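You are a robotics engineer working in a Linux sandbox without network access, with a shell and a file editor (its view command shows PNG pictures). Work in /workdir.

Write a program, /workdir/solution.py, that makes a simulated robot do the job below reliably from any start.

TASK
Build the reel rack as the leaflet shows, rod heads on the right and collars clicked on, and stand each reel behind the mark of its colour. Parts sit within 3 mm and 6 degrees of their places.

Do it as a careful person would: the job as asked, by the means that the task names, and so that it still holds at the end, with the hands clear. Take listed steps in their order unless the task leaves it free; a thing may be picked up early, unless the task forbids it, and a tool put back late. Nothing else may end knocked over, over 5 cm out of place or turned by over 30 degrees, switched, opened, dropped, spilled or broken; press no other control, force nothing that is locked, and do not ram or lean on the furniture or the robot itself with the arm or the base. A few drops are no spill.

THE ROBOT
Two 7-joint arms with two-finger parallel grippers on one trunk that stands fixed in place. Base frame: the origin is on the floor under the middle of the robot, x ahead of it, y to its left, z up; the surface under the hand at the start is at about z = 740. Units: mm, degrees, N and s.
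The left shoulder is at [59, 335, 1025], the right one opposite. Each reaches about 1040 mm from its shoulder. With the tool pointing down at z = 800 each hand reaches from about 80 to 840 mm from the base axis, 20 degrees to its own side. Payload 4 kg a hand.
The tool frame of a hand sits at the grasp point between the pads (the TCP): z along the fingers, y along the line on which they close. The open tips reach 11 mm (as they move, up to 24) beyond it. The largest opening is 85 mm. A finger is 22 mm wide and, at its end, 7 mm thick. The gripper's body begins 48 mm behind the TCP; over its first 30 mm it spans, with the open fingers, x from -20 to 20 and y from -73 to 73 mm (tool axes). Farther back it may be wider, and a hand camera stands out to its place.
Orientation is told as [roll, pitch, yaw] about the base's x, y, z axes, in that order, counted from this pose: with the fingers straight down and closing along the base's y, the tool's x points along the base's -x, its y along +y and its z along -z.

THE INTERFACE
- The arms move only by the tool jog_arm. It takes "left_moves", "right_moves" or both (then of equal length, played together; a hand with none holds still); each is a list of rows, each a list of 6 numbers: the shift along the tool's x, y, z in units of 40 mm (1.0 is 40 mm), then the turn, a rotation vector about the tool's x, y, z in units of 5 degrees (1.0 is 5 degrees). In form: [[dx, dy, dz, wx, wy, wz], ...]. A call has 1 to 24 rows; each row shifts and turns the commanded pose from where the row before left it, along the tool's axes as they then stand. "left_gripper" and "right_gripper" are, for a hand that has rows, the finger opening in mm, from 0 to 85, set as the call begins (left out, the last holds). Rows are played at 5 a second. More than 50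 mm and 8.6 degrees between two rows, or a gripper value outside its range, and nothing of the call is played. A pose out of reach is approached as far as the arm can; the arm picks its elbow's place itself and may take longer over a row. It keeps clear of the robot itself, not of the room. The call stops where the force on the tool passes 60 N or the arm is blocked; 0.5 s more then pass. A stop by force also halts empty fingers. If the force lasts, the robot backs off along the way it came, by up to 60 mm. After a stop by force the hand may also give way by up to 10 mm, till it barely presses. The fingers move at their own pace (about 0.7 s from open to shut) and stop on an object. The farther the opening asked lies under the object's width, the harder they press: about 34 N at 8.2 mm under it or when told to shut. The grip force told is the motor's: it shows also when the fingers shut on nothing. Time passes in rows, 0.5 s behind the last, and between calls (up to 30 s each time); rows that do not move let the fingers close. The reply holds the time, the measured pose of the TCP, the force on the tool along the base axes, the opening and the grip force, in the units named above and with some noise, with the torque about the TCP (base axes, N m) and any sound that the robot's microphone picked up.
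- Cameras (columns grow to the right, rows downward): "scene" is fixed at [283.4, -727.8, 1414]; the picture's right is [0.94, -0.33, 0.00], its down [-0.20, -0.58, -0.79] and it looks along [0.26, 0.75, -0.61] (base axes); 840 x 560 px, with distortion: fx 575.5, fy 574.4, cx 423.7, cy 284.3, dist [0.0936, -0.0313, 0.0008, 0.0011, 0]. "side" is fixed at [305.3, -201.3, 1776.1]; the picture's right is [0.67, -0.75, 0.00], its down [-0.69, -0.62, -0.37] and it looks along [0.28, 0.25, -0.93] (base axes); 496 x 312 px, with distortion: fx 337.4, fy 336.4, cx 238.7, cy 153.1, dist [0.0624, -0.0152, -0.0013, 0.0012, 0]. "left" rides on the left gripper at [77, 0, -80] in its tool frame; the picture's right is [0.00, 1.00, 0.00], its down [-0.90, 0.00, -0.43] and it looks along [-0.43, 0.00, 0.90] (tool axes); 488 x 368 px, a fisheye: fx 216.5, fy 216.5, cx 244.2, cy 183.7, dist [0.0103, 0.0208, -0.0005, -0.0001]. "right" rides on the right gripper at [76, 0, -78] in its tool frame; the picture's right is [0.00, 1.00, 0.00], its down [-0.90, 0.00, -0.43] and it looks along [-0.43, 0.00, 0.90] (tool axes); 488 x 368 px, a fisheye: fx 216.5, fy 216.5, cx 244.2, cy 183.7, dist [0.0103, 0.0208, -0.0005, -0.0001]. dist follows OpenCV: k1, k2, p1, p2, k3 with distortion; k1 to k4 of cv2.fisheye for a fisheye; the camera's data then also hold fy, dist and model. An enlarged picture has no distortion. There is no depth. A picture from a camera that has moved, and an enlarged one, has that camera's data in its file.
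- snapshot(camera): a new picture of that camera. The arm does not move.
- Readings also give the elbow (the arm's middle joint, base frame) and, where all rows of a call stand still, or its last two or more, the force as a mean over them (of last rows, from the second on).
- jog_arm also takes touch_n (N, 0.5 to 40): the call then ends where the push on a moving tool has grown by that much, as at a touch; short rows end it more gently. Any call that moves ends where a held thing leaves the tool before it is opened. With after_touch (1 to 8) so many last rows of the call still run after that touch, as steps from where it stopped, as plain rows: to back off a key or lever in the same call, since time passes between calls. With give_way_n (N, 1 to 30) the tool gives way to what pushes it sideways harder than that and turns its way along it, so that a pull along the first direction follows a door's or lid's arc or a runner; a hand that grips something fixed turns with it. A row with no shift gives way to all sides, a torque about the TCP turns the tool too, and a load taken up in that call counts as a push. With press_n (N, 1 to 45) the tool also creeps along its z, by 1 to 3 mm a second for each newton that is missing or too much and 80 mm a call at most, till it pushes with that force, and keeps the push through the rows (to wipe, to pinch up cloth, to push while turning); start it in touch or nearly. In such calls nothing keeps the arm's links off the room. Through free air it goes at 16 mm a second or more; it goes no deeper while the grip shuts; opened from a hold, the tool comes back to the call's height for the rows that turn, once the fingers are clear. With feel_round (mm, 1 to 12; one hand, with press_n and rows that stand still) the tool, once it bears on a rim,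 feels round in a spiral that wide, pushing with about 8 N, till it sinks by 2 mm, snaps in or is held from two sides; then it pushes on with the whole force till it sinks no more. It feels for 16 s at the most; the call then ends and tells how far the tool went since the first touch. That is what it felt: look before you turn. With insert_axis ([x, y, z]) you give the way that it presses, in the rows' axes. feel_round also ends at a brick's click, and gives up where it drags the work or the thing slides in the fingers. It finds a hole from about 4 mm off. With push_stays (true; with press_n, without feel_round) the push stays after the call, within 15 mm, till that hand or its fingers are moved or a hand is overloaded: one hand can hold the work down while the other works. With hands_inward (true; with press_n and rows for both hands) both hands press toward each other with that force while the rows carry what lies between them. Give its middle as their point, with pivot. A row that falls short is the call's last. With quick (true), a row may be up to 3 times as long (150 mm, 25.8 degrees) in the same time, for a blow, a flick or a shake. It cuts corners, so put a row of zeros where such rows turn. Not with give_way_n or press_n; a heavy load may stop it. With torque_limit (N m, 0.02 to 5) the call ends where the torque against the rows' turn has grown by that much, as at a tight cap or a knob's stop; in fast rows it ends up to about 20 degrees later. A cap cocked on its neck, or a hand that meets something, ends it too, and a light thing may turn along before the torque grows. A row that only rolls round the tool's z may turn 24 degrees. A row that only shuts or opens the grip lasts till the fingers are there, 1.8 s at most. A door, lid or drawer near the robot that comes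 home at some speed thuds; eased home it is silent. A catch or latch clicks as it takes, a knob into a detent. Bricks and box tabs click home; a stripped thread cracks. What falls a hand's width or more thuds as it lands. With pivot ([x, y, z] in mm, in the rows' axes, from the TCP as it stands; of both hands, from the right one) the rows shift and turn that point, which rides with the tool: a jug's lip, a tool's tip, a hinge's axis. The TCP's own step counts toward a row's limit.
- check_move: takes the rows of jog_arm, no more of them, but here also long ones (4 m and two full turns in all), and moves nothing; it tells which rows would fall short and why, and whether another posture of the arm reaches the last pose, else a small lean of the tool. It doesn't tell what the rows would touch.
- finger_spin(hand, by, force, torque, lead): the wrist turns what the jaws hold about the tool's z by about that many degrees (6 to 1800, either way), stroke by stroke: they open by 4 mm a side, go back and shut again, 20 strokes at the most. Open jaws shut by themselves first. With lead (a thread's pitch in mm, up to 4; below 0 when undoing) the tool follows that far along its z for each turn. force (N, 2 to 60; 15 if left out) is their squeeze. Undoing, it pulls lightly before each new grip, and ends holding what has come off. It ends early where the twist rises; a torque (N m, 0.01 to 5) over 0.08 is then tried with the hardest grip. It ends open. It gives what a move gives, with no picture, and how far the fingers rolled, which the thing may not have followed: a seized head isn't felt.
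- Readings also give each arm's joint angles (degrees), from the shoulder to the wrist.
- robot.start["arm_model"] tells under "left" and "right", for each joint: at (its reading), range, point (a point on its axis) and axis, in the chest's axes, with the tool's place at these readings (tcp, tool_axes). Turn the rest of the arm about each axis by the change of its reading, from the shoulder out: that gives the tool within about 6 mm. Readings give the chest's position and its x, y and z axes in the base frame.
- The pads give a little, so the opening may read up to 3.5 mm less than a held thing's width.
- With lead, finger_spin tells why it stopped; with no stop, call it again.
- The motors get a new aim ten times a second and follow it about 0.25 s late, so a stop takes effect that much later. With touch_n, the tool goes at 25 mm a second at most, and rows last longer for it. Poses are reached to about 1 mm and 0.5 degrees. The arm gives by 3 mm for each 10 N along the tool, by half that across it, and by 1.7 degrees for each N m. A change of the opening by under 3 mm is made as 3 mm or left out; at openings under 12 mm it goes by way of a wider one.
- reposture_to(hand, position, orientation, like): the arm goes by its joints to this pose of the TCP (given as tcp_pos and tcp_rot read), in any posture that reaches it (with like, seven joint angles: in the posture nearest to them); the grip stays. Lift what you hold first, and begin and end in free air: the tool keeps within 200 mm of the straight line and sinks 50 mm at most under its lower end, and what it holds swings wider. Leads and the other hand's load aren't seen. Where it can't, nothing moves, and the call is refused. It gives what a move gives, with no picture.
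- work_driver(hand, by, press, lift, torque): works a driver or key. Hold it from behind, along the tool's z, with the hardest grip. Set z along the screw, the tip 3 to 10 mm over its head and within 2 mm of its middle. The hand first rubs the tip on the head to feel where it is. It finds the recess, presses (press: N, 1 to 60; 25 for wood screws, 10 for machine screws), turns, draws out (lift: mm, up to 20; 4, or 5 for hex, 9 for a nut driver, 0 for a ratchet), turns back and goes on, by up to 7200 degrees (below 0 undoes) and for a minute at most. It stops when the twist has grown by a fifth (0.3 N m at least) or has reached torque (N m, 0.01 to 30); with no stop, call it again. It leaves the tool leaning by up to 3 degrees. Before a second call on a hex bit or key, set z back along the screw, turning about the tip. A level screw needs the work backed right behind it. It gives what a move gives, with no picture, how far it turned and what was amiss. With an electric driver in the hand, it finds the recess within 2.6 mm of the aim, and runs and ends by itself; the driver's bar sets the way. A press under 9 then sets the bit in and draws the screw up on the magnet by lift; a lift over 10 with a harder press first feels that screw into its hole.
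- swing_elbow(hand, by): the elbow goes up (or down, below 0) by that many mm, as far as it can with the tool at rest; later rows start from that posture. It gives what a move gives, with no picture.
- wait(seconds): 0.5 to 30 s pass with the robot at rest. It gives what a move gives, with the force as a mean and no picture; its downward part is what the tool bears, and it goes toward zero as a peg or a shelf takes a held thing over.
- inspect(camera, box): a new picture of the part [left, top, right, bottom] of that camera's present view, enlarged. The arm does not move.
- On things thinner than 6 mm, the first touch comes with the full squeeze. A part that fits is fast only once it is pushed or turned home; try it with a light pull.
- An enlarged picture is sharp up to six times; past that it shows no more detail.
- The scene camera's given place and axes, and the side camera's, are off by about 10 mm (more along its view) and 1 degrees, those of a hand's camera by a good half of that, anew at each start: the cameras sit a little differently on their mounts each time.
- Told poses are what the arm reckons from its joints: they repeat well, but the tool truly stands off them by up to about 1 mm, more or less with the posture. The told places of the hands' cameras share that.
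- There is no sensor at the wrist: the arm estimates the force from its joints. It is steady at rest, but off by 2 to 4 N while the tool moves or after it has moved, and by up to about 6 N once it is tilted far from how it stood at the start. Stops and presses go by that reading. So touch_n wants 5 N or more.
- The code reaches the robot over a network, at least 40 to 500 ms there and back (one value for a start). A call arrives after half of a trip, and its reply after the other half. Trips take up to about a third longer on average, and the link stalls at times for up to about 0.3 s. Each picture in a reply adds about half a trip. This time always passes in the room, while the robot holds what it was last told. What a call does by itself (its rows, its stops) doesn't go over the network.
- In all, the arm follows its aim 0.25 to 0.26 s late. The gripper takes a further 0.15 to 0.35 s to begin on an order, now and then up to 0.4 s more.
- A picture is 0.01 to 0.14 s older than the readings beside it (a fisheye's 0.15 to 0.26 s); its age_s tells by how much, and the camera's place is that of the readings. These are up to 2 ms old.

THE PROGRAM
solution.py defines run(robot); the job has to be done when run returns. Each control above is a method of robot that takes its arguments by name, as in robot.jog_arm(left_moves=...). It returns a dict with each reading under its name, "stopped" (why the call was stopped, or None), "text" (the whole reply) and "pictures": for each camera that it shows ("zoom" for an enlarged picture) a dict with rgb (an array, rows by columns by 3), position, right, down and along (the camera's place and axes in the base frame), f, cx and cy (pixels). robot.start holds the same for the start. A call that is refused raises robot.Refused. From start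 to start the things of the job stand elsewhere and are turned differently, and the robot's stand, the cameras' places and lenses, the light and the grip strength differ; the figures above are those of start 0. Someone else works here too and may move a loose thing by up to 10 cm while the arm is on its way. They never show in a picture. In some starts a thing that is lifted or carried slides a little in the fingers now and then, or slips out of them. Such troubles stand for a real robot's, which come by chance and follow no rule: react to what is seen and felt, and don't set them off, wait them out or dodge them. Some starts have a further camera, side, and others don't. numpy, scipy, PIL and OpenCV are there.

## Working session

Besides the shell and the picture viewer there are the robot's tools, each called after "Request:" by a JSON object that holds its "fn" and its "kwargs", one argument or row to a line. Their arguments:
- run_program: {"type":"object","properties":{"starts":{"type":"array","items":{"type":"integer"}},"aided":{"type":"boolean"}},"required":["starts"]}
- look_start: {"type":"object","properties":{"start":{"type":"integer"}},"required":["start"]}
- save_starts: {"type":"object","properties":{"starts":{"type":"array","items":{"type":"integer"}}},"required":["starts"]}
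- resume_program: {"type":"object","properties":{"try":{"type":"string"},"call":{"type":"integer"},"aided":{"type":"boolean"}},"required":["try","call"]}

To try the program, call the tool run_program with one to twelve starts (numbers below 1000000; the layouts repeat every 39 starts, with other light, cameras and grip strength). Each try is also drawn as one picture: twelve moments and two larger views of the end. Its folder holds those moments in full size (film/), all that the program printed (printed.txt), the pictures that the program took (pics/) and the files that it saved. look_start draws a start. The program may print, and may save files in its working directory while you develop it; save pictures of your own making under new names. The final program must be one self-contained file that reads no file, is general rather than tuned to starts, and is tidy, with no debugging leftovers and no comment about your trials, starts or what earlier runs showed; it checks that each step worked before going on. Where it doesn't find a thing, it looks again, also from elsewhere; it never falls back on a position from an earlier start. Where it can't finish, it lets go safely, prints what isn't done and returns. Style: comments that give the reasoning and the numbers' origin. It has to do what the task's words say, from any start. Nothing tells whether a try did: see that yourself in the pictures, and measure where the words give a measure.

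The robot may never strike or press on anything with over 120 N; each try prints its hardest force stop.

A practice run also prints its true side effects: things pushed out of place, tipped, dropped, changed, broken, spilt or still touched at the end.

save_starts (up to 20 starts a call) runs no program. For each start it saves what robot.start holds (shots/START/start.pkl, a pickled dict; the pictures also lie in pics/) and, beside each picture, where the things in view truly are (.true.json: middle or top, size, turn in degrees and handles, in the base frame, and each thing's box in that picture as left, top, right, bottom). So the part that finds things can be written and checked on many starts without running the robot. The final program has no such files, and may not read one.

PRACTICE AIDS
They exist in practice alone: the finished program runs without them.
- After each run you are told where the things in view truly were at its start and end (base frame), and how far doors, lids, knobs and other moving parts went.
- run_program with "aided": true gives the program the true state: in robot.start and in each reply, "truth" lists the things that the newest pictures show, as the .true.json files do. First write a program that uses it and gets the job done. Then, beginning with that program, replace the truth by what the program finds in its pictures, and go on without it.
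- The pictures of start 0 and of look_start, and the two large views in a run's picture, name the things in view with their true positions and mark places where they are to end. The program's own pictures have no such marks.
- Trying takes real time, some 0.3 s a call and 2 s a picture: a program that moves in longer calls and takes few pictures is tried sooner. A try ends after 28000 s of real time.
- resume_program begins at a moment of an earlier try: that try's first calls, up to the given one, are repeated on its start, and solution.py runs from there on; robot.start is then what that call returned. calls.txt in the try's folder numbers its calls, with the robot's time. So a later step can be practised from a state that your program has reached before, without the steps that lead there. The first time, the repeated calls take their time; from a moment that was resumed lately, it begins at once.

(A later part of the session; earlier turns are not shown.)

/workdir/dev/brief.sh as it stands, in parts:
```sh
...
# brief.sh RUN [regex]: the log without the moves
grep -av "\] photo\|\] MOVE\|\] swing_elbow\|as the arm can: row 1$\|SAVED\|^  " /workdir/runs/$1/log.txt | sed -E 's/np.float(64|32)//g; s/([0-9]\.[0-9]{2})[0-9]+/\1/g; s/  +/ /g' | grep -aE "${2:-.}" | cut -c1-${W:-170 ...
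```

Request:
{"fn": "run_program", "kwargs": {
  "starts": [83,84,85,86,87,88,89,90]
}}

```text
start 83: the program ran to its end; ended at 876 s after 478 calls; force stops 0; side effects: none; picture: runs/030_start83/film.png
truly, at the start (base frame, mm): reel rack base middle [475.0, -104.0, 763.0], turned -108.0 degrees; black divider middle [517.0, 282.0, 771.0], turned -80.0 degrees; black divider middle [576.0, 237.0, 771.0], turned -86.0 degrees; black divider middle [453.0, 64.0, 771.0], turned -62.0 degrees; black divider middle [476.0, 163.0, 771.0], turned -115.0 degrees; black divider middle [594.0, 41.0, 771.0], turned -80.0 degrees; steel rod middle [697.0, -305.0, 758.0], turned -4.0 degrees; steel rod middle [747.0, -307.0, 758.0], turned -4.0 degrees; grey tape guide middle [626.0, -127.0, 750.0], turned 85.0 degrees; blue reel middle [744.0, 287.0, 793.0], turned 25.0 degrees; yellow reel middle [734.0, 237.0, 793.0], turned 25.0 degrees; red reel middle [724.0, 187.0, 793.0], turned 25.0 degrees; green reel middle [715.0, 137.0, 793.0], turned 25.0 degrees; orange collar middle [781.0, 18.0, 749.0], turned 79.0 degrees; orange collar middle [728.0, 50.0, 749.0], turned 41.0 degrees; blue servo middle [557.0, 387.0, 757.0], turned -93.0 degrees
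truly, at the end (base frame, mm): reel rack base middle [403.0, -101.0, 763.0], turned -90.0 degrees; black divider middle [420.0, -174.0, 781.0], turned -90.0 degrees; black divider middle [420.0, -138.0, 781.0], turned -90.0 degrees; black divider middle [420.0, -28.0, 781.0], turned -90.0 degrees; black divider middle [420.0, -101.0, 781.0], turned -90.0 degrees; black divider middle [420.0, -64.0, 781.0], turned -90.0 degrees; steel rod middle [454.0, -104.0, 773.0], turned 180.0 degrees; steel rod middle [386.0, -104.0, 773.0], turned 0.0 degrees; grey tape guide middle [354.0, -101.0, 768.0], turned -90.0 degrees; blue reel middle [420.0, -119.0, 816.0], turned 179.0 degrees; yellow reel middle [420.0, -155.0, 816.0], turned 1.0 degrees; red reel middle [420.0, -82.0, 816.0], turned -2.0 degrees; green reel middle [420.0, -46.0, 816.0], turned -5.0 degrees; orange collar middle [454.0, 1.0, 773.0], turned 180.0 degrees; orange collar middle [386.0, 1.0, 773.0], turned 0.0 degrees; blue servo middle [560.0, 443.0, 757.0], turned -81.0 degrees
back collar: the collar has moved
undone [] checked True
cpu 77

start 84: the program ran to its end; ended at 808 s after 457 calls; force stops 0; side effects: none; picture: runs/030_start84/film.png
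truly, at the start (base frame, mm): reel rack base middle [439.0, -51.0, 763.0], turned -25.0 degrees; black divider middle [499.0, 305.0, 771.0], turned -75.0 degrees; black divider middle [490.0, 242.0, 771.0], turned -95.0 degrees; black divider middle [472.0, 190.0, 771.0], turned -89.0 degrees; black divider middle [485.0, 155.0, 771.0], turned -87.0 degrees; black divider middle [493.0, 83.0, 771.0], turned -96.0 degrees; steel rod middle [538.0, -370.0, 758.0], turned -12.0 degrees; steel rod middle [588.0, -379.0, 758.0], turned -12.0 degrees; grey tape guide middle [605.0, -54.0, 750.0], turned -83.0 degrees; blue reel middle [662.0, 292.0, 793.0], turned 38.0 degrees; yellow reel middle [663.0, 241.0, 793.0], turned 38.0 degrees; red reel middle [665.0, 190.0, 793.0], turned 38.0 degrees; green reel middle [667.0, 139.0, 793.0], turned 38.0 degrees; orange collar middle [675.0, -116.0, 749.0], turned 107.0 degrees; orange collar middle [603.0, 63.0, 749.0], turned 48.0 degrees; blue servo middle [507.0, 387.0, 757.0], turned -93.0 degrees
truly, at the end (base frame, mm): reel rack base middle [405.0, -101.0, 763.0], turned -90.0 degrees; black divider middle [422.0, -175.0, 781.0], turned -90.0 degrees; black divider middle [422.0, -137.0, 781.0], turned -90.0 degrees; black divider middle [422.0, -100.0, 781.0], turned -90.0 degrees; black divider middle [421.0, -64.0, 781.0], turned -89.0 degrees; black divider middle [421.0, -27.0, 781.0], turned -90.0 degrees; steel rod middle [456.0, -104.0, 773.0], turned 0.0 degrees; steel rod middle [387.0, -104.0, 773.0], turned -180.0 degrees; grey tape guide middle [355.0, -101.0, 768.0], turned 90.0 degrees; blue reel middle [422.0, -119.0, 816.0], turned -2.0 degrees; yellow reel middle [422.0, -155.0, 816.0],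 turned -166.0 degrees; red reel middle [421.0, -82.0, 816.0], turned -3.0 degrees; green reel middle [421.0, -46.0, 816.0], turned -179.0 degrees; orange collar middle [455.0, 2.0, 773.0], turned 0.0 degrees; orange collar middle [387.0, 1.0, 773.0], turned -180.0 degrees; blue servo middle [510.0, 443.0, 757.0], turned -81.0 degrees
undone [] checked True
cpu 58

start 85: the program ran to its end; ended at 1116 s after 573 calls; force stops 0; side effects: none; picture: runs/030_start85/film.png
truly, at the start (base frame, mm): reel rack base middle [478.0, 53.0, 763.0], turned -60.0 degrees; black divider middle [524.0, 451.0, 771.0], turned -63.0 degrees; black divider middle [523.0, 394.0, 771.0], turned -84.0 degrees; black divider middle [405.0, 258.0, 771.0], turned -127.0 degrees; black divider middle [540.0, 211.0, 771.0], turned -91.0 degrees; black divider middle [519.0, 282.0, 771.0], turned -104.0 degrees; steel rod middle [691.0, -142.0, 758.0], turned 1.0 degrees; steel rod middle [741.0, -140.0, 758.0], turned 1.0 degrees; grey tape guide middle [667.0, 150.0, 750.0], turned -85.0 degrees; blue reel middle [717.0, 442.0, 793.0], turned 26.0 degrees; yellow reel middle [707.0, 392.0, 793.0], turned 26.0 degrees; red reel middle [698.0, 342.0, 793.0], turned 26.0 degrees; green reel middle [689.0, 293.0, 793.0], turned 26.0 degrees; orange collar middle [743.0, 168.0, 749.0], turned 82.0 degrees; orange collar middle [636.0, -1.0, 749.0], turned 86.0 degrees; blue servo middle [507.0, 537.0, 757.0], turned -93.0 degrees
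truly, at the end (base frame, mm): reel rack base middle [405.0, -90.0, 763.0], turned -86.0 degrees; black divider middle [426.0, -162.0, 781.0], turned -86.0 degrees; black divider middle [424.0, -126.0, 781.0], turned -86.0 degrees; black divider middle [418.0, -52.0, 781.0], turned -86.0 degrees; black divider middle [416.0, -15.0, 781.0], turned -86.0 degrees; black divider middle [421.0, -89.0, 781.0], turned -86.0 degrees; steel rod middle [388.0, -94.0, 773.0], turned 4.0 degrees; steel rod middle [455.0, -89.0, 773.0], turned -176.0 degrees; grey tape guide middle [356.0, -93.0, 768.0], turned 94.0 degrees; blue reel middle [423.0, -107.0, 816.0], turned 24.0 degrees; yellow reel middle [425.0, -144.0, 816.0], turned 5.0 degrees; red reel middle [420.0, -70.0, 816.0], turned 2.0 degrees; green reel middle [417.0, -33.0, 816.0], turned 4.0 degrees; orange collar middle [380.0, 11.0, 773.0], turned 4.0 degrees; orange collar middle [448.0, 16.0, 773.0], turned -176.0 degrees; blue servo middle [507.0, 537.0, 757.0], turned -93.0 degrees
back rod: the back rod did not go in
back rod: the back rod did not go in
undone [] checked True
cpu 140

start 86: the program ran to its end; ended at 877 s after 467 calls; force stops 0; side effects: none; picture: runs/030_start86/film.png
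truly, at the start (base frame, mm): reel rack base middle [459.0, -35.0, 763.0], turned -41.0 degrees; black divider middle [520.0, 361.0, 771.0], turned -110.0 degrees; black divider middle [510.0, 292.0, 771.0], turned -68.0 degrees; black divider middle [497.0, 236.0, 771.0], turned -85.0 degrees; black divider middle [533.0, 197.0, 771.0], turned -82.0 degrees; black divider middle [518.0, 136.0, 771.0], turned -66.0 degrees; steel rod middle [534.0, -283.0, 758.0], turned -29.0 degrees; steel rod middle [579.0, -306.0, 758.0], turned -29.0 degrees; grey tape guide middle [661.0, -112.0, 750.0], turned -118.0 degrees; blue reel middle [682.0, 282.0, 793.0], turned 49.0 degrees; yellow reel middle [693.0, 233.0, 793.0], turned 49.0 degrees; red reel middle [704.0, 184.0, 793.0], turned 49.0 degrees; green reel middle [716.0, 134.0, 793.0], turned 49.0 degrees; orange collar middle [743.0, -59.0, 749.0], turned 68.0 degrees; orange collar middle [631.0, 8.0, 749.0], turned 98.0 degrees; blue servo middle [507.0, 437.0, 757.0], turned -93.0 degrees
truly, at the end (base frame, mm): reel rack base middle [394.0, -100.0, 763.0], turned -90.0 degrees; black divider middle [411.0, -174.0, 781.0], turned -90.0 degrees; black divider middle [411.0, -137.0, 781.0], turned -90.0 degrees; black divider middle [411.0, -100.0, 781.0], turned -90.0 degrees; black divider middle [411.0, -63.0, 781.0], turned -89.0 degrees; black divider middle [411.0, -26.0, 781.0], turned -89.0 degrees; steel rod middle [445.0, -102.0, 773.0], turned 0.0 degrees; steel rod middle [377.0, -103.0, 773.0], turned 0.0 degrees; grey tape guide middle [345.0, -100.0, 768.0], turned 90.0 degrees; blue reel middle [411.0, -117.0, 816.0], turned -180.0 degrees; yellow reel middle [411.0, -155.0, 816.0],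 turned -179.0 degrees; red reel middle [411.0, -82.0, 816.0], turned -179.0 degrees; green reel middle [411.0, -46.0, 816.0], turned 0.0 degrees; orange collar middle [377.0, 2.0, 773.0], turned 1.0 degrees; orange collar middle [445.0, 3.0, 773.0], turned 0.0 degrees; blue servo middle [507.0, 437.0, 757.0], turned -93.0 degrees
front collar: the collar has moved
undone [] checked True
cpu 75

start 87: the program ran to its end; ended at 982 s after 508 calls; force stops 0; side effects: none; picture: runs/030_start87/film.png
truly, at the start (base frame, mm): reel rack base middle [554.0, -100.0, 763.0], turned -164.0 degrees; black divider middle [504.0, 366.0, 771.0], turned -82.0 degrees; black divider middle [455.0, 271.0, 771.0], turned -59.0 degrees; black divider middle [578.0, 263.0, 771.0], turned -77.0 degrees; black divider middle [515.0, 186.0, 771.0], turned -86.0 degrees; black divider middle [526.0, 135.0, 771.0], turned -86.0 degrees; steel rod middle [724.0, -236.0, 758.0], turned 0.0 degrees; steel rod middle [774.0, -234.0, 758.0], turned 0.0 degrees; grey tape guide middle [499.0, 50.0, 750.0], turned 21.0 degrees; blue reel middle [710.0, 354.0, 793.0], turned 42.0 degrees; yellow reel middle [715.0, 303.0, 793.0], turned 42.0 degrees; red reel middle [721.0, 253.0, 793.0], turned 42.0 degrees; green reel middle [726.0, 202.0, 793.0], turned 42.0 degrees; orange collar middle [785.0, 51.0, 749.0], turned 103.0 degrees; orange collar middle [723.0, -74.0, 749.0], turned 98.0 degrees; blue servo middle [557.0, 437.0, 757.0], turned -93.0 degrees
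truly, at the end (base frame, mm): reel rack base middle [403.0, -160.0, 763.0], turned -90.0 degrees; black divider middle [420.0, -234.0, 781.0], turned -90.0 degrees; black divider middle [420.0, -160.0, 781.0], turned -90.0 degrees; black divider middle [420.0, -197.0, 781.0], turned -90.0 degrees; black divider middle [420.0, -124.0, 781.0], turned -90.0 degrees; black divider middle [419.0, -87.0, 781.0], turned -90.0 degrees; steel rod middle [454.0, -163.0, 773.0], turned -180.0 degrees; steel rod middle [386.0, -163.0, 773.0], turned 0.0 degrees; grey tape guide middle [353.0, -160.0, 768.0], turned -90.0 degrees; blue reel middle [420.0, -179.0, 816.0], turned 179.0 degrees; yellow reel middle [420.0, -215.0, 816.0], turned 164.0 degrees; red reel middle [420.0, -142.0, 816.0], turned 0.0 degrees; green reel middle [419.0, -106.0, 816.0], turned 180.0 degrees; orange collar middle [385.0, -58.0, 773.0], turned 0.0 degrees; orange collar middle [453.0, -58.0, 773.0], turned -180.0 degrees; blue servo middle [557.0, 437.0, 757.0], turned -93.0 degrees
placing the base: stopped in row 1 (right hand): the held thing left the tool; the commanded pose is now the measured one
divider 5: stopped in row 16 (left hand): the held thing left the tool; the commanded pose is now the measured one
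undone [] checked True
cpu 111

start 88: the program ran to its end; ended at 785 s after 460 calls; force stops 0; side effects: none; picture: runs/030_start88/film.png
truly, at the start (base frame, mm): reel rack base middle [485.0, 27.0, 763.0], turned -22.0 degrees; black divider middle [543.0, 415.0, 771.0], turned -78.0 degrees; black divider middle [496.0, 336.0, 771.0], turned -96.0 degrees; black divider middle [479.0, 166.0, 771.0], turned -96.0 degrees; black divider middle [519.0, 269.0, 771.0], turned -69.0 degrees; black divider middle [509.0, 210.0, 771.0], turned -99.0 degrees; steel rod middle [662.0, -242.0, 758.0], turned -22.0 degrees; steel rod middle [709.0, -260.0, 758.0], turned -22.0 degrees; grey tape guide middle [663.0, 27.0, 750.0], turned -102.0 degrees; blue reel middle [715.0, 362.0, 793.0], turned 32.0 degrees; yellow reel middle [711.0, 312.0, 793.0], turned 32.0 degrees; red reel middle [707.0, 261.0, 793.0], turned 32.0 degrees; green reel middle [703.0, 210.0, 793.0], turned 32.0 degrees; orange collar middle [713.0, 95.0, 749.0], turned 72.0 degrees; orange collar middle [719.0, 141.0, 749.0], turned 59.0 degrees; blue servo middle [507.0, 487.0, 757.0], turned -93.0 degrees
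truly, at the end (base frame, mm): reel rack base middle [404.0, -99.0, 763.0], turned -90.0 degrees; black divider middle [420.0, -172.0, 781.0], turned -90.0 degrees; black divider middle [420.0, -136.0, 781.0], turned -90.0 degrees; black divider middle [420.0, -26.0, 781.0], turned -90.0 degrees; black divider middle [420.0, -99.0, 781.0], turned -90.0 degrees; black divider middle [420.0, -63.0, 781.0], turned -90.0 degrees; steel rod middle [455.0, -102.0, 773.0], turned 0.0 degrees; steel rod middle [386.0, -102.0, 773.0], turned 0.0 degrees; grey tape guide middle [354.0, -99.0, 768.0], turned 90.0 degrees; blue reel middle [420.0, -118.0, 816.0], turned 0.0 degrees; yellow reel middle [420.0, -155.0, 816.0], turned 159.0 degrees; red reel middle [420.0, -81.0, 816.0], turned -16.0 degrees; green reel middle [420.0, -44.0, 816.0], turned 1.0 degrees; orange collar middle [455.0, 4.0, 773.0], turned 1.0 degrees; orange collar middle [387.0, 4.0, 773.0], turned 180.0 degrees; blue servo middle [507.0, 487.0, 757.0], turned -93.0 degrees
undone [] checked True
cpu 53

start 89: the program ran to its end; ended at 863 s after 481 calls; force stops 0; side effects: none; picture: runs/030_start89/film.png
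truly, at the start (base frame, mm): reel rack base middle [487.0, 3.0, 763.0], turned 23.0 degrees; black divider middle [403.0, 382.0, 771.0], turned -77.0 degrees; black divider middle [406.0, 210.0, 771.0], turned -125.0 degrees; black divider middle [445.0, 308.0, 771.0], turned -62.0 degrees; black divider middle [523.0, 147.0, 771.0], turned -71.0 degrees; black divider middle [528.0, 207.0, 771.0], turned -73.0 degrees; steel rod middle [561.0, -281.0, 758.0], turned -18.0 degrees; steel rod middle [609.0, -294.0, 758.0], turned -18.0 degrees; grey tape guide middle [653.0, 91.0, 750.0], turned -72.0 degrees; blue reel middle [681.0, 378.0, 793.0], turned 32.0 degrees; yellow reel middle [677.0, 328.0, 793.0], turned 32.0 degrees; red reel middle [674.0, 277.0, 793.0], turned 32.0 degrees; green reel middle [670.0, 226.0, 793.0], turned 32.0 degrees; orange collar middle [741.0, 139.0, 749.0], turned 82.0 degrees; orange collar middle [712.0, -25.0, 749.0], turned 46.0 degrees; reel tote middle [675.0, 302.0, 754.0], turned 86.0 degrees
truly, at the end (base frame, mm): reel rack base middle [405.0, -98.0, 763.0], turned -90.0 degrees; black divider middle [422.0, -172.0, 781.0], turned -90.0 degrees; black divider middle [421.0, -62.0, 781.0], turned -90.0 degrees; black divider middle [421.0, -135.0, 781.0], turned -90.0 degrees; black divider middle [421.0, -25.0, 781.0], turned -90.0 degrees; black divider middle [421.0, -98.0, 781.0], turned -90.0 degrees; steel rod middle [456.0, -102.0, 773.0], turned 0.0 degrees; steel rod middle [387.0, -102.0, 773.0], turned 0.0 degrees; grey tape guide middle [356.0, -98.0, 768.0], turned 90.0 degrees; blue reel middle [421.0, -117.0, 816.0], turned 16.0 degrees; yellow reel middle [421.0, -153.0, 816.0], turned -46.0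 degrees; red reel middle [421.0, -80.0, 816.0], turned -1.0 degrees; green reel middle [421.0, -43.0, 816.0], turned 1.0 degrees; orange collar middle [387.0, 3.0, 773.0], turned 0.0 degrees; orange collar middle [456.0, 3.0, 773.0], turned 0.0 degrees; blue servo middle [507.0, 487.0, 757.0], turned -93.0 degrees
back rod: the back rod did not go in
undone [] checked True
cpu 56

start 90: the program ran to its end; ended at 876 s after 474 calls; force stops 0; side effects: none; picture: runs/030_start90/film.png
truly, at the start (base frame, mm): reel rack base middle [468.0, 2.0, 763.0], turned -34.0 degrees; black divider middle [480.0, 350.0, 771.0], turned -71.0 degrees; black divider middle [476.0, 278.0, 771.0], turned -86.0 degrees; black divider middle [545.0, 230.0, 771.0], turned -85.0 degrees; black divider middle [516.0, 189.0, 771.0], turned -89.0 degrees; black divider middle [549.0, 145.0, 771.0], turned -91.0 degrees; steel rod middle [593.0, -265.0, 758.0], turned -29.0 degrees; steel rod middle [637.0, -287.0, 758.0], turned -29.0 degrees; grey tape guide middle [642.0, -39.0, 750.0], turned 101.0 degrees; blue reel middle [707.0, 310.0, 793.0], turned 34.0 degrees; yellow reel middle [704.0, 259.0, 793.0], turned 34.0 degrees; red reel middle [702.0, 208.0, 793.0], turned 34.0 degrees; green reel middle [699.0, 158.0, 793.0], turned 34.0 degrees; orange collar middle [704.0, 64.0, 749.0], turned 89.0 degrees; orange collar middle [702.0, 10.0, 749.0], turned 107.0 degrees; blue servo middle [507.0, 437.0, 757.0], turned -93.0 degrees
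truly, at the end (base frame, mm): reel rack base middle [402.0, -102.0, 763.0], turned -91.0 degrees; black divider middle [417.0, -176.0, 781.0], turned -91.0 degrees; black divider middle [418.0, -138.0, 781.0], turned -91.0 degrees; black divider middle [419.0, -102.0, 781.0], turned -91.0 degrees; black divider middle [419.0, -65.0, 781.0], turned -91.0 degrees; black divider middle [420.0, -28.0, 781.0], turned -91.0 degrees; steel rod middle [453.0, -105.0, 773.0], turned 179.0 degrees; steel rod middle [385.0, -104.0, 773.0], turned -1.0 degrees; grey tape guide middle [353.0, -101.0, 768.0], turned -91.0 degrees; blue reel middle [418.0, -119.0, 816.0], turned -14.0 degrees; yellow reel middle [418.0, -157.0, 816.0], turned -10.0 degrees; red reel middle [419.0, -83.0, 816.0], turned 3.0 degrees; green reel middle [420.0, -47.0, 816.0], turned -13.0 degrees; orange collar middle [387.0, 1.0, 773.0], turned -1.0 degrees; orange collar middle [455.0, 0.0, 773.0], turned -1.0 degrees; blue servo middle [507.0, 437.0, 757.0], turned -93.0 degrees
front collar: the collar has moved
undone [] checked True
cpu 74
```

```bash
cd /workdir; for r in 030_start85 030_start89; do echo == $r; awk '/===== back rod/{p=1} /===== back collar/{p=0} p' runs/$r/log.txt > /tmp/x.txt; grep -av "\] photo\|\] swing_elbow\|^  " /tmp/x.txt | sed -E 's/np.float(64|32)//g; s/([0-9]\.[0-9]{2})[0-9]+/\1/g; s/  +/ /g; s/ q\[[^]]*\]//g' | grep -aE "measure|short|SETBACK|=====|push_home|fill/|sits|grasp|find_again|study|brace" | cut -c1-250; done
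```

```text
== 030_start85
[169 310s] ===== back rod cpu 35 rss 329
[172 317s] find_again rod merit 0.54 [ 690.74 -141.48 758. ] yaw 93.4 true None
[172 317s] grasp right [0. 0. 0.] width 17.8
[186 352s] measure back rod [1. 1.] [0.86] slide [-0.01 1.99 -6.48 -0. 0.68 -0.08] rack [-1.08 0.72 -0.11 0.02 0.01 -0.08]
[198 380s] measure back rod [1. 0.98] [0.87] slide [-0.01 2.01 -6.05 0. 0.96 -0.02] rack [-0.03 0.04 -0.13 0.02 0.02 0.01]
[203 388s] MOVE brace/travel moves=9 gripper=22.0 l [419.9, 28.2, 790.2] [-0.2, 0.0, -89.3] F[-0.2, 0.3, 0.8] g22.4/0 
[204 391s] MOVE push_home/brace touch_n=9.0 moves=9 l [420.7, 5.3, 790.4] [-0.2, 0.0, -89.3] F[-0.7, 1.0, 2.0] g22.4/0 
[205 393s] MOVE fill/push_home touch_n=12.0 moves=24 r [462.7, -400.4, 785.9] [0.2, -0.8, 90.6] F[-2.3, 1.2, -1.3] g17.9/36 stopped in row 8 (right hand): the force on the tool changed by as much as was asked; the commanded pose now lies on the row's
[205 393s] short 195.1 side [195.08 -0.67 -3.85 -0.2 0.18 0.26]
[205 393s] SETBACK back rod the back rod did not go in
[210 402s] ===== back rod cpu 38 rss 329
[218 423s] measure back rod [1. 1.] [0.89] slide [-0.02 2.53 -6.09 0. 1.14 0.06] rack [ 0.29 -3.35 -0.1 0.02 0.02 -0.13]
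[230 450s] measure back rod [1. 0.98] [0.85] slide [-0.03 2.53 -6.64 0. 1.37 0.12] rack [-0.05 0.37 -0.1 0.02 0.02 -0.12]
[235 458s] MOVE brace/travel moves=9 gripper=22.0 l [416.2, 31.6, 790.4] [-0.3, 0.0, -87.7] F[-0.9, 0.0, 1.7] g22.0/0 
[236 461s] MOVE push_home/brace touch_n=9.0 moves=9 l [418.3, 10.3, 790.1] [-0.3, 0.0, -87.7] F[-0.4, 0.7, 2.1] g22.0/0 
[237 463s] MOVE fill/push_home touch_n=12.0 moves=24 r [471.1, -393.5, 785.7] [0.1, -1.4, 92.4] F[-1.4, 0.0, -0.7] g17.9/37 stopped in row 8 (right hand): the force on the tool changed by as much as was asked; the commanded pose now lies on the row's
[237 463s] short 193.7 side [193.64 -0.05 -5.55 -0.1 -0.01 -0.06]
[237 463s] SETBACK back rod the back rod did not go in
[267 547s] sits divider 1 [0.91 0.92] [ 0.3 0.51 0.33 0.1 0.2 -0.12] true None
[267 547s] sits divider 2 [0.87 0.8 ] [ 0.52 0.01 0.26 0.1 -0.19 -0.15] true None
[267 547s] sits divider 3 [0.84 0.83] [ 0.51 -0.1 0.14 0.23 -0.28 -0.06] true None
[267 547s] sits divider 4 [0.84 0.87] [ 0.25 -0.38 0.03 0.2 0.13 0.12] true None
[267 547s] sits divider 5 [0.93 0.98] [ 0.32 -0.47 -0.06 -0.09 0.07 0.18] true None
[272 558s] study rod [ 452.05 -349.14 746.54] [(0, array([ 450., -348., 747.]), 0.9)] true None
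[272 558s] ===== back rod cpu 119 rss 340
[275 572s] find_again rod merit 0.56 [ 740.08 -140.15 758. ] yaw 93.6 true None
[275 572s] grasp right [0. 0. 0.] width 17.8
[287 599s] measure back rod [1. 1.] [1.25] slide [-0. -3.54 -1.39 0. 0.27 -0.18] rack [ 1.41 -0.51 -0.12 0.02 0.02 -0.15]
[299 625s] measure back rod [0.68 1. ] [1.24] slide [-0. -4.12 -0.39 -0. 0.24 -0.51] rack [-0.29 -0.23 -0.09 0.01 0.02 0.11]
[304 633s] MOVE brace/travel moves=9 gripper=22.0 l [413.4, 37.1, 790.3] [-0.2, 0.0, -85.7] F[-0.6, 0.4, 0.6] g22.0/0 
[305 636s] MOVE push_home/brace touch_n=9.0 moves=9 l [415.0, 14.9, 789.9] [-0.1, 0.0, -85.8] F[-0.4, 0.3, 0.4] g22.0/0 
[306 641s] MOVE fill/push_home touch_n=12.0 moves=24 r [469.5, -312.9, 790.8] [-0.2, 0.1, 93.5] F[-2.2, -0.3, -2.3] g17.9/37 
[307 647s] MOVE fill/push_home touch_n=12.0 moves=24 r [463.9, -218.9, 791.1] [0.1, -0.1, 93.8] F[-1.4, -0.1, -1.7] g17.9/37 
[308 649s] MOVE fill/push_home touch_n=12.0 moves=8 r [462.0, -194.5, 791.2] [0.1, -0.1, 93.6] F[-1.6, -3.1, -1.2] g17.9/36 
[308 649s] short 1.4 side [ 1.34 -1.61 -0.12 -0.1 0.16 -0.03]
[310 652s] MOVE push_home/release moves=3 r [461.4, -191.8, 821.3] [-0.1, -0.2, 93.7] F[-3.4, 1.0, -1.0] g26.4/0 
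[311 653s] MOVE push_home/release moves=3 r [461.4, -191.6, 896.4] [0.0, -0.2, 93.7] F[-2.4, 1.8, -0.4] g26.4/0 
[312 654s] MOVE fill/push_home moves=3 l [413.1, 29.3, 789.5] [-0.2, -0.1, -85.8] F[0.7, 0.4, 1.3] g22.0/0 
[313 656s] MOVE fill/set_grip moves=1 gripper=85.0 r [461.4, -191.7, 896.2] [0.0, -0.2, 93.7] F[-2.4, 1.8, -0.4] g85.2/0 
[314 656s] sits back rod [1.] [-0.53 -0.07 0.6 -0.04 0.17 0.23] true None
[314 656s] ===== front rod cpu 122 rss 340
[316 660s] find_again rod merit 0.77 [ 450.07 -349.54 746.6 ] yaw -172.7 true None
[316 660s] grasp right [0. 0. 0.] width 17.8
[329 688s] measure front rod [1. 0.99] [0.8] slide [-0.11 -0.67 -4.58 -0.02 -0.38 -0.7 ] rack [-2.09 1.59 -0. 0. 0.04 -0.07]
[339 706s] measure front rod [1. 0.99] [1.6] slide [-0.08 -3.59 0.08 -0.01 0.45 -0.39] rack [ 0.46 0.07 -0.16 0.02 0.03 0.01]
[351 729s] measure front rod [1. 0.99] [1.58] slide [-0.1 -4.11 -0.45 -0.01 0.56 -0.51] rack [-0.04 0.36 -0.08 0.01 0.02 -0.02]
[353 734s] MOVE brace/travel moves=9 gripper=22.0 l [414.2, 38.0, 789.9] [-0.2, 0.2, -85.9] F[-0.3, 0.0, 1.2] g21.6/0 
[355 738s] MOVE push_home/brace touch_n=9.0 moves=9 l [415.3, 15.7, 790.3] [0.1, -0.2, -85.9] F[-0.1, 1.6, 1.6] g21.6/0 
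[356 743s] MOVE fill/push_home touch_n=12.0 moves=24 r [402.2, -316.7, 792.1] [0.2, -1.9, 93.8] F[-1.3, 0.7, -2.2] g17.9/37 
[357 749s] MOVE fill/push_home touch_n=12.0 moves=24 r [396.1, -224.4, 792.3] [0.1, -2.0, 93.6] F[-0.2, -0.3, -3.3] g17.9/36 
[358 751s] MOVE fill/push_home touch_n=12.0 moves=8 r [394.5, -197.4, 792.2] [0.1, -2.0, 93.8] F[-0.8, -2.7, -4.0] g17.9/37 
[358 751s] short -0.6 side [-0.62 -1.44 -1.16 -0.09 0.03 -0.11]
[360 754s] MOVE push_home/release moves=3 r [394.0, -197.5, 823.4] [0.0, -2.1, 93.9] F[-1.3, 1.4, -1.4] g26.4/0 
[361 756s] MOVE push_home/release moves=3 r [394.5, -200.1, 898.6] [0.0, -2.1, 93.9] F[-1.5, 1.4, -1.3] g26.4/0 
[362 757s] MOVE fill/push_home moves=3 l [413.6, 31.2, 790.1] [0.1, -0.2, -85.9] F[0.6, 0.4, 1.4] g21.6/0 
[363 758s] MOVE fill/set_grip moves=1 gripper=85.0 r [394.6, -200.1, 898.4] [0.1, -2.1, 93.9] F[-1.5, 1.4, -1.3] g85.2/0 
[364 758s] sits front rod [1.] [-0.38 0.15 -0.19 -0.02 0.47 -0.01] true None
== 030_start89
[174 296s] ===== back rod cpu 36 rss 327
[178 303s] find_again rod merit 0.56 [ 561.33 -281.21 758. ] yaw 74.9 true None
[178 303s] grasp right [0. 0. 0.] width 17.8
[191 335s] measure back rod [1. 1.] [1.43] slide [-0.02 0.12 -2.52 0. 0.81 0.51] rack [-0.28 1.52 -0.04 0.01 0. -0.12]
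[193 340s] MOVE brace/travel moves=9 gripper=22.0 l [424.2, 27.0, 790.1] [0.0, -0.1, -90.1] F[-0.4, 0.2, -0.8] g22.4/0 
[194 343s] MOVE push_home/brace touch_n=9.0 moves=9 l [424.5, 5.3, 790.0] [0.1, -0.1, -90.2] F[-0.1, -0.4, 0.1] g22.4/0 
[195 348s] MOVE fill/push_home touch_n=12.0 moves=24 r [455.6, -326.0, 788.8] [0.0, -0.9, 90.4] F[1.4, -1.7, -1.6] g18.1/43 
[196 354s] MOVE fill/push_home touch_n=12.0 moves=24 r [455.7, -232.6, 789.3] [-0.1, -0.9, 90.5] F[2.4, -3.8, 3.9] g18.1/43 
[197 355s] MOVE fill/push_home touch_n=12.0 moves=8 r [455.7, -227.8, 789.1] [0.0, -0.8, 90.6] F[1.9, -1.6, 1.9] g18.1/42 stopped in row 5 (right hand): the force on the tool changed by as much as was asked; the commanded pose now lies on the row's l
[197 355s] short 21.3 side [21.33 1.02 -0.36 -0.01 0.01 -0.14]
[197 355s] SETBACK back rod the back rod did not go in
[203 373s] ===== back rod cpu 38 rss 327
[211 394s] measure back rod [1. 1.] [1.38] slide [ 0.01 0.12 -1.36 0. 0.12 0.51] rack [ 0.03 -1.07 -0.02 0.01 0. -0.17]
[216 402s] MOVE brace/travel moves=9 gripper=22.0 l [422.6, 29.4, 790.2] [0.0, 0.2, -89.8] F[-0.1, -1.7, 0.2] g22.4/0 
[217 405s] MOVE push_home/brace touch_n=9.0 moves=9 l [422.5, 6.5, 790.3] [0.0, 0.2, -89.9] F[-0.2, -0.2, -0.1] g22.4/0 
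[218 410s] MOVE fill/push_home touch_n=12.0 moves=24 r [456.0, -323.5, 790.4] [0.1, -0.4, 90.6] F[0.3, -2.0, -1.0] g18.1/43 
[219 416s] MOVE fill/push_home touch_n=12.0 moves=24 r [455.5, -230.9, 791.0] [0.1, -0.3, 90.6] F[1.3, -3.2, -0.1] g18.1/42 
[220 418s] MOVE fill/push_home touch_n=12.0 moves=8 r [454.6, -204.3, 791.0] [0.0, -0.2, 90.3] F[1.8, -4.3, -0.8] g18.1/43 
[220 418s] short -0.4 side [-0.47 1.69 -0.78 -0. -0.08 0.31]
[222 420s] MOVE push_home/release moves=4 r [454.3, -203.3, 821.7] [0.0, -0.3, 90.8] F[-0.5, -2.2, -1.5] g26.5/0 
[223 421s] MOVE push_home/release moves=3 r [453.9, -203.6, 896.8] [0.0, -0.2, 90.8] F[-1.5, -1.3, -0.5] g26.5/0 
[224 423s] MOVE fill/push_home moves=4 l [421.8, 22.3, 790.1] [0.0, 0.2, -89.8] F[-0.1, -0.4, 0.1] g22.4/0 
[225 425s] MOVE fill/set_grip moves=1 gripper=85.0 r [453.9, -203.6, 896.4] [0.0, -0.2, 90.8] F[-1.7, -1.3, -0.4] g84.8/0 
[226 425s] sits back rod [0.92] [-0.56 -0.15 0.54 -0.1 0.21 -0.13] true None
[226 425s] ===== front rod cpu 39 rss 327
[228 427s] find_again rod merit 0.56 [ 609.51 -293.92 758. ] yaw 74.9 true None
[228 427s] grasp right [0. 0. 0.] width 17.8
[242 462s] measure front rod [1. 0.98] [1.52] slide [-0.01 -0.97 -0.6 -0. 0.45 0.12] rack [-1.02 1. -0.01 0. 0.01 -0.1 ]
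[247 470s] MOVE brace/travel moves=9 gripper=22.0 l [423.1, 28.9, 790.4] [-0.1, -0.2, -90.1] F[-0.2, -0.7, 0.4] g21.6/0 
[249 474s] MOVE push_home/brace touch_n=9.0 moves=9 l [424.3, 7.0, 790.1] [0.1, 0.2, -90.1] F[0.9, -1.0, -0.3] g21.6/0 
[250 479s] MOVE fill/push_home touch_n=12.0 moves=24 r [387.2, -323.8, 791.8] [0.2, -0.6, 90.3] F[-0.3, -2.2, -0.7] g18.1/43 
[251 484s] MOVE fill/push_home touch_n=12.0 moves=24 r [387.2, -230.5, 792.5] [0.2, -0.4, 90.2] F[-0.8, -1.6, -3.0] g18.1/43 
[252 486s] MOVE fill/push_home touch_n=12.0 moves=8 r [386.9, -204.4, 792.2] [0.2, -0.6, 90.1] F[0.7, -5.7, -4.0] g18.1/43 
[252 486s] short -0.1 side [-0.12 0.12 -1.24 -0.2 -0.14 0.08]
[254 490s] MOVE push_home/release moves=4 r [387.4, -203.6, 823.2] [0.1, -0.7, 90.2] F[-0.2, -1.6, -0.7] g26.5/0 
[255 491s] MOVE push_home/release moves=3 r [387.1, -204.4, 898.2] [0.1, -0.7, 90.2] F[-0.8, -0.9, -0.8] g26.5/0 
[256 492s] MOVE fill/push_home moves=3 l [424.8, 21.9, 789.8] [0.1, 0.2, -90.1] F[0.6, -1.9, -0.5] g21.6/0 
[257 493s] MOVE fill/set_grip moves=1 gripper=85.0 r [387.1, -204.4, 898.0] [0.1, -0.6, 90.2] F[-0.9, -0.8, -0.7] g85.3/0 
[258 493s] sits front rod [0.94] [-0.7 0.15 0.64 -0.17 0.34 0.09] true None
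```

```bash
cd /workdir && grep -a "offset\|\] photo" runs/030_start85/log.txt | sed -n '1,14p' | cut -c1-200; grep -a "\] photo" runs/030_start85/log.txt | awk -F'[][ ]' '$2>175 && $2<300' | cut -c1-120; cat dev/m.py
```

```text
[3 9s] photo left calibrate/wide_views/_photo2 f=236
[4 9s] photo right calibrate/wide_views/_photo2 f=234
[6 11s] photo left calibrate/wide_views/_photo2 f=239
[7 11s] photo right calibrate/wide_views/_photo2 f=235
[10 19s] photo right build/calibrate/_photo2 f=389
[12 23s] photo right build/calibrate/_photo2 f=393
[14 27s] photo right build/calibrate/_photo2 f=380
[17 33s] photo left build/calibrate/_photo2 f=394
[19 38s] photo left build/calibrate/_photo2 f=362
[21 42s] photo left build/calibrate/_photo2 f=390
[21 42s] offset left [-0.15 -0.33  0.01] [1. 1. 1. 1. 1. 1.]
[21 42s] offset right [0.12 0.22 0.  ] [1. 1. 1. 1. 1. 1.]
[24 72s] photo right pick/look/_photo2 f=342
[27 75s] photo right pick/look/_photo2 f=268
[182 341s] photo left watch/look/_photo2 f=677
[186 352s] photo left watch/look/_photo2 f=689
[194 368s] photo left watch/look/_photo2 f=675
[198 380s] photo left watch/look/_photo2 f=688
[210 402s] photo left watch/look/_photo2 f=446
[214 413s] photo left watch/look/_photo2 f=719
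[218 423s] photo left watch/look/_photo2 f=686
[226 439s] photo left watch/look/_photo2 f=718
[230 450s] photo left watch/look/_photo2 f=693
[242 473s] photo left watch/look/_photo2 f=446
[251 495s] photo left recover/wide_views/_photo2 f=244
[252 495s] photo right recover/wide_views/_photo2 f=242
[254 498s] photo left recover/wide_views/_photo2 f=243
[255 498s] photo right recover/wide_views/_photo2 f=243
[257 501s] photo left recover/wide_views/_photo2 f=243
[258 501s] photo right recover/wide_views/_photo2 f=243
[260 504s] photo left recover/wide_views/_photo2 f=243
[261 504s] photo right recover/wide_views/_photo2 f=243
[264 540s] photo left watch/look/_photo2 f=766
[267 547s] photo right watch/look/_photo2 f=721
[269 550s] photo right watch/look/_photo2 f=299
[272 558s] photo right watch/look/_photo2 f=294
[275 572s] photo right pick/look/_photo2 f=566
[283 588s] photo left watch/look/_photo2 f=681
[287 599s] photo left watch/look/_photo2 f=690
[295 614s] photo left watch/look/_photo2 f=714
[299 625s] photo left watch/look/_photo2 f=691
#!/usr/bin/env python3
# m.py RUN item... : montage of v/NNN.png (number) or o/NNN.jpg (oNNN) or film/ (fN) into tmp/m.png
import sys,glob
from PIL import Image
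import os
if os.path.exists("/workdir/tmp/m.png"): os.remove("/workdir/tmp/m.png")
run=sys.argv[1]; fs=[]
for a in sys.argv[2:]:
    r=run
    if ':' in a: r,a=a.split(':')
    b='/workdir/runs/'+r
    fs.append(glob.glob(b+'/o/%03d.jpg'%int(a[1:]))[0] if a[0]=='o' else glob.glob(b+'/film/%02d_*'%int(a[1:]))[0] if a[0]=='f' else b+'/v/%03d.png'%int(a))
cols=1 if len(fs)==1 else 2 if len(fs) in(2,4) else 3 if len(fs)<10 else 4; w=488 if cols<3 else 420 if cols==3 else 320
if len(fs)==1: w=800
M=Image.new('RGB',(w*cols,w*((len(fs)+cols-1)//cols)))
for i,f in enumerate(fs):
    im=Image.open(f).convert('RGB'); k=w/max(im.size); M.paste(im.resize((int(im.size[0]*k),int(im.size[1]*k)),Image.LANCZOS),((i%cols)*w,(i//cols)*w))
M.save('/workdir/tmp/m.png')
```

```bash
cd /workdir && python3 dev/m.py 030_start85 o182 o186 o283 o287
```

```text
(no output)
```

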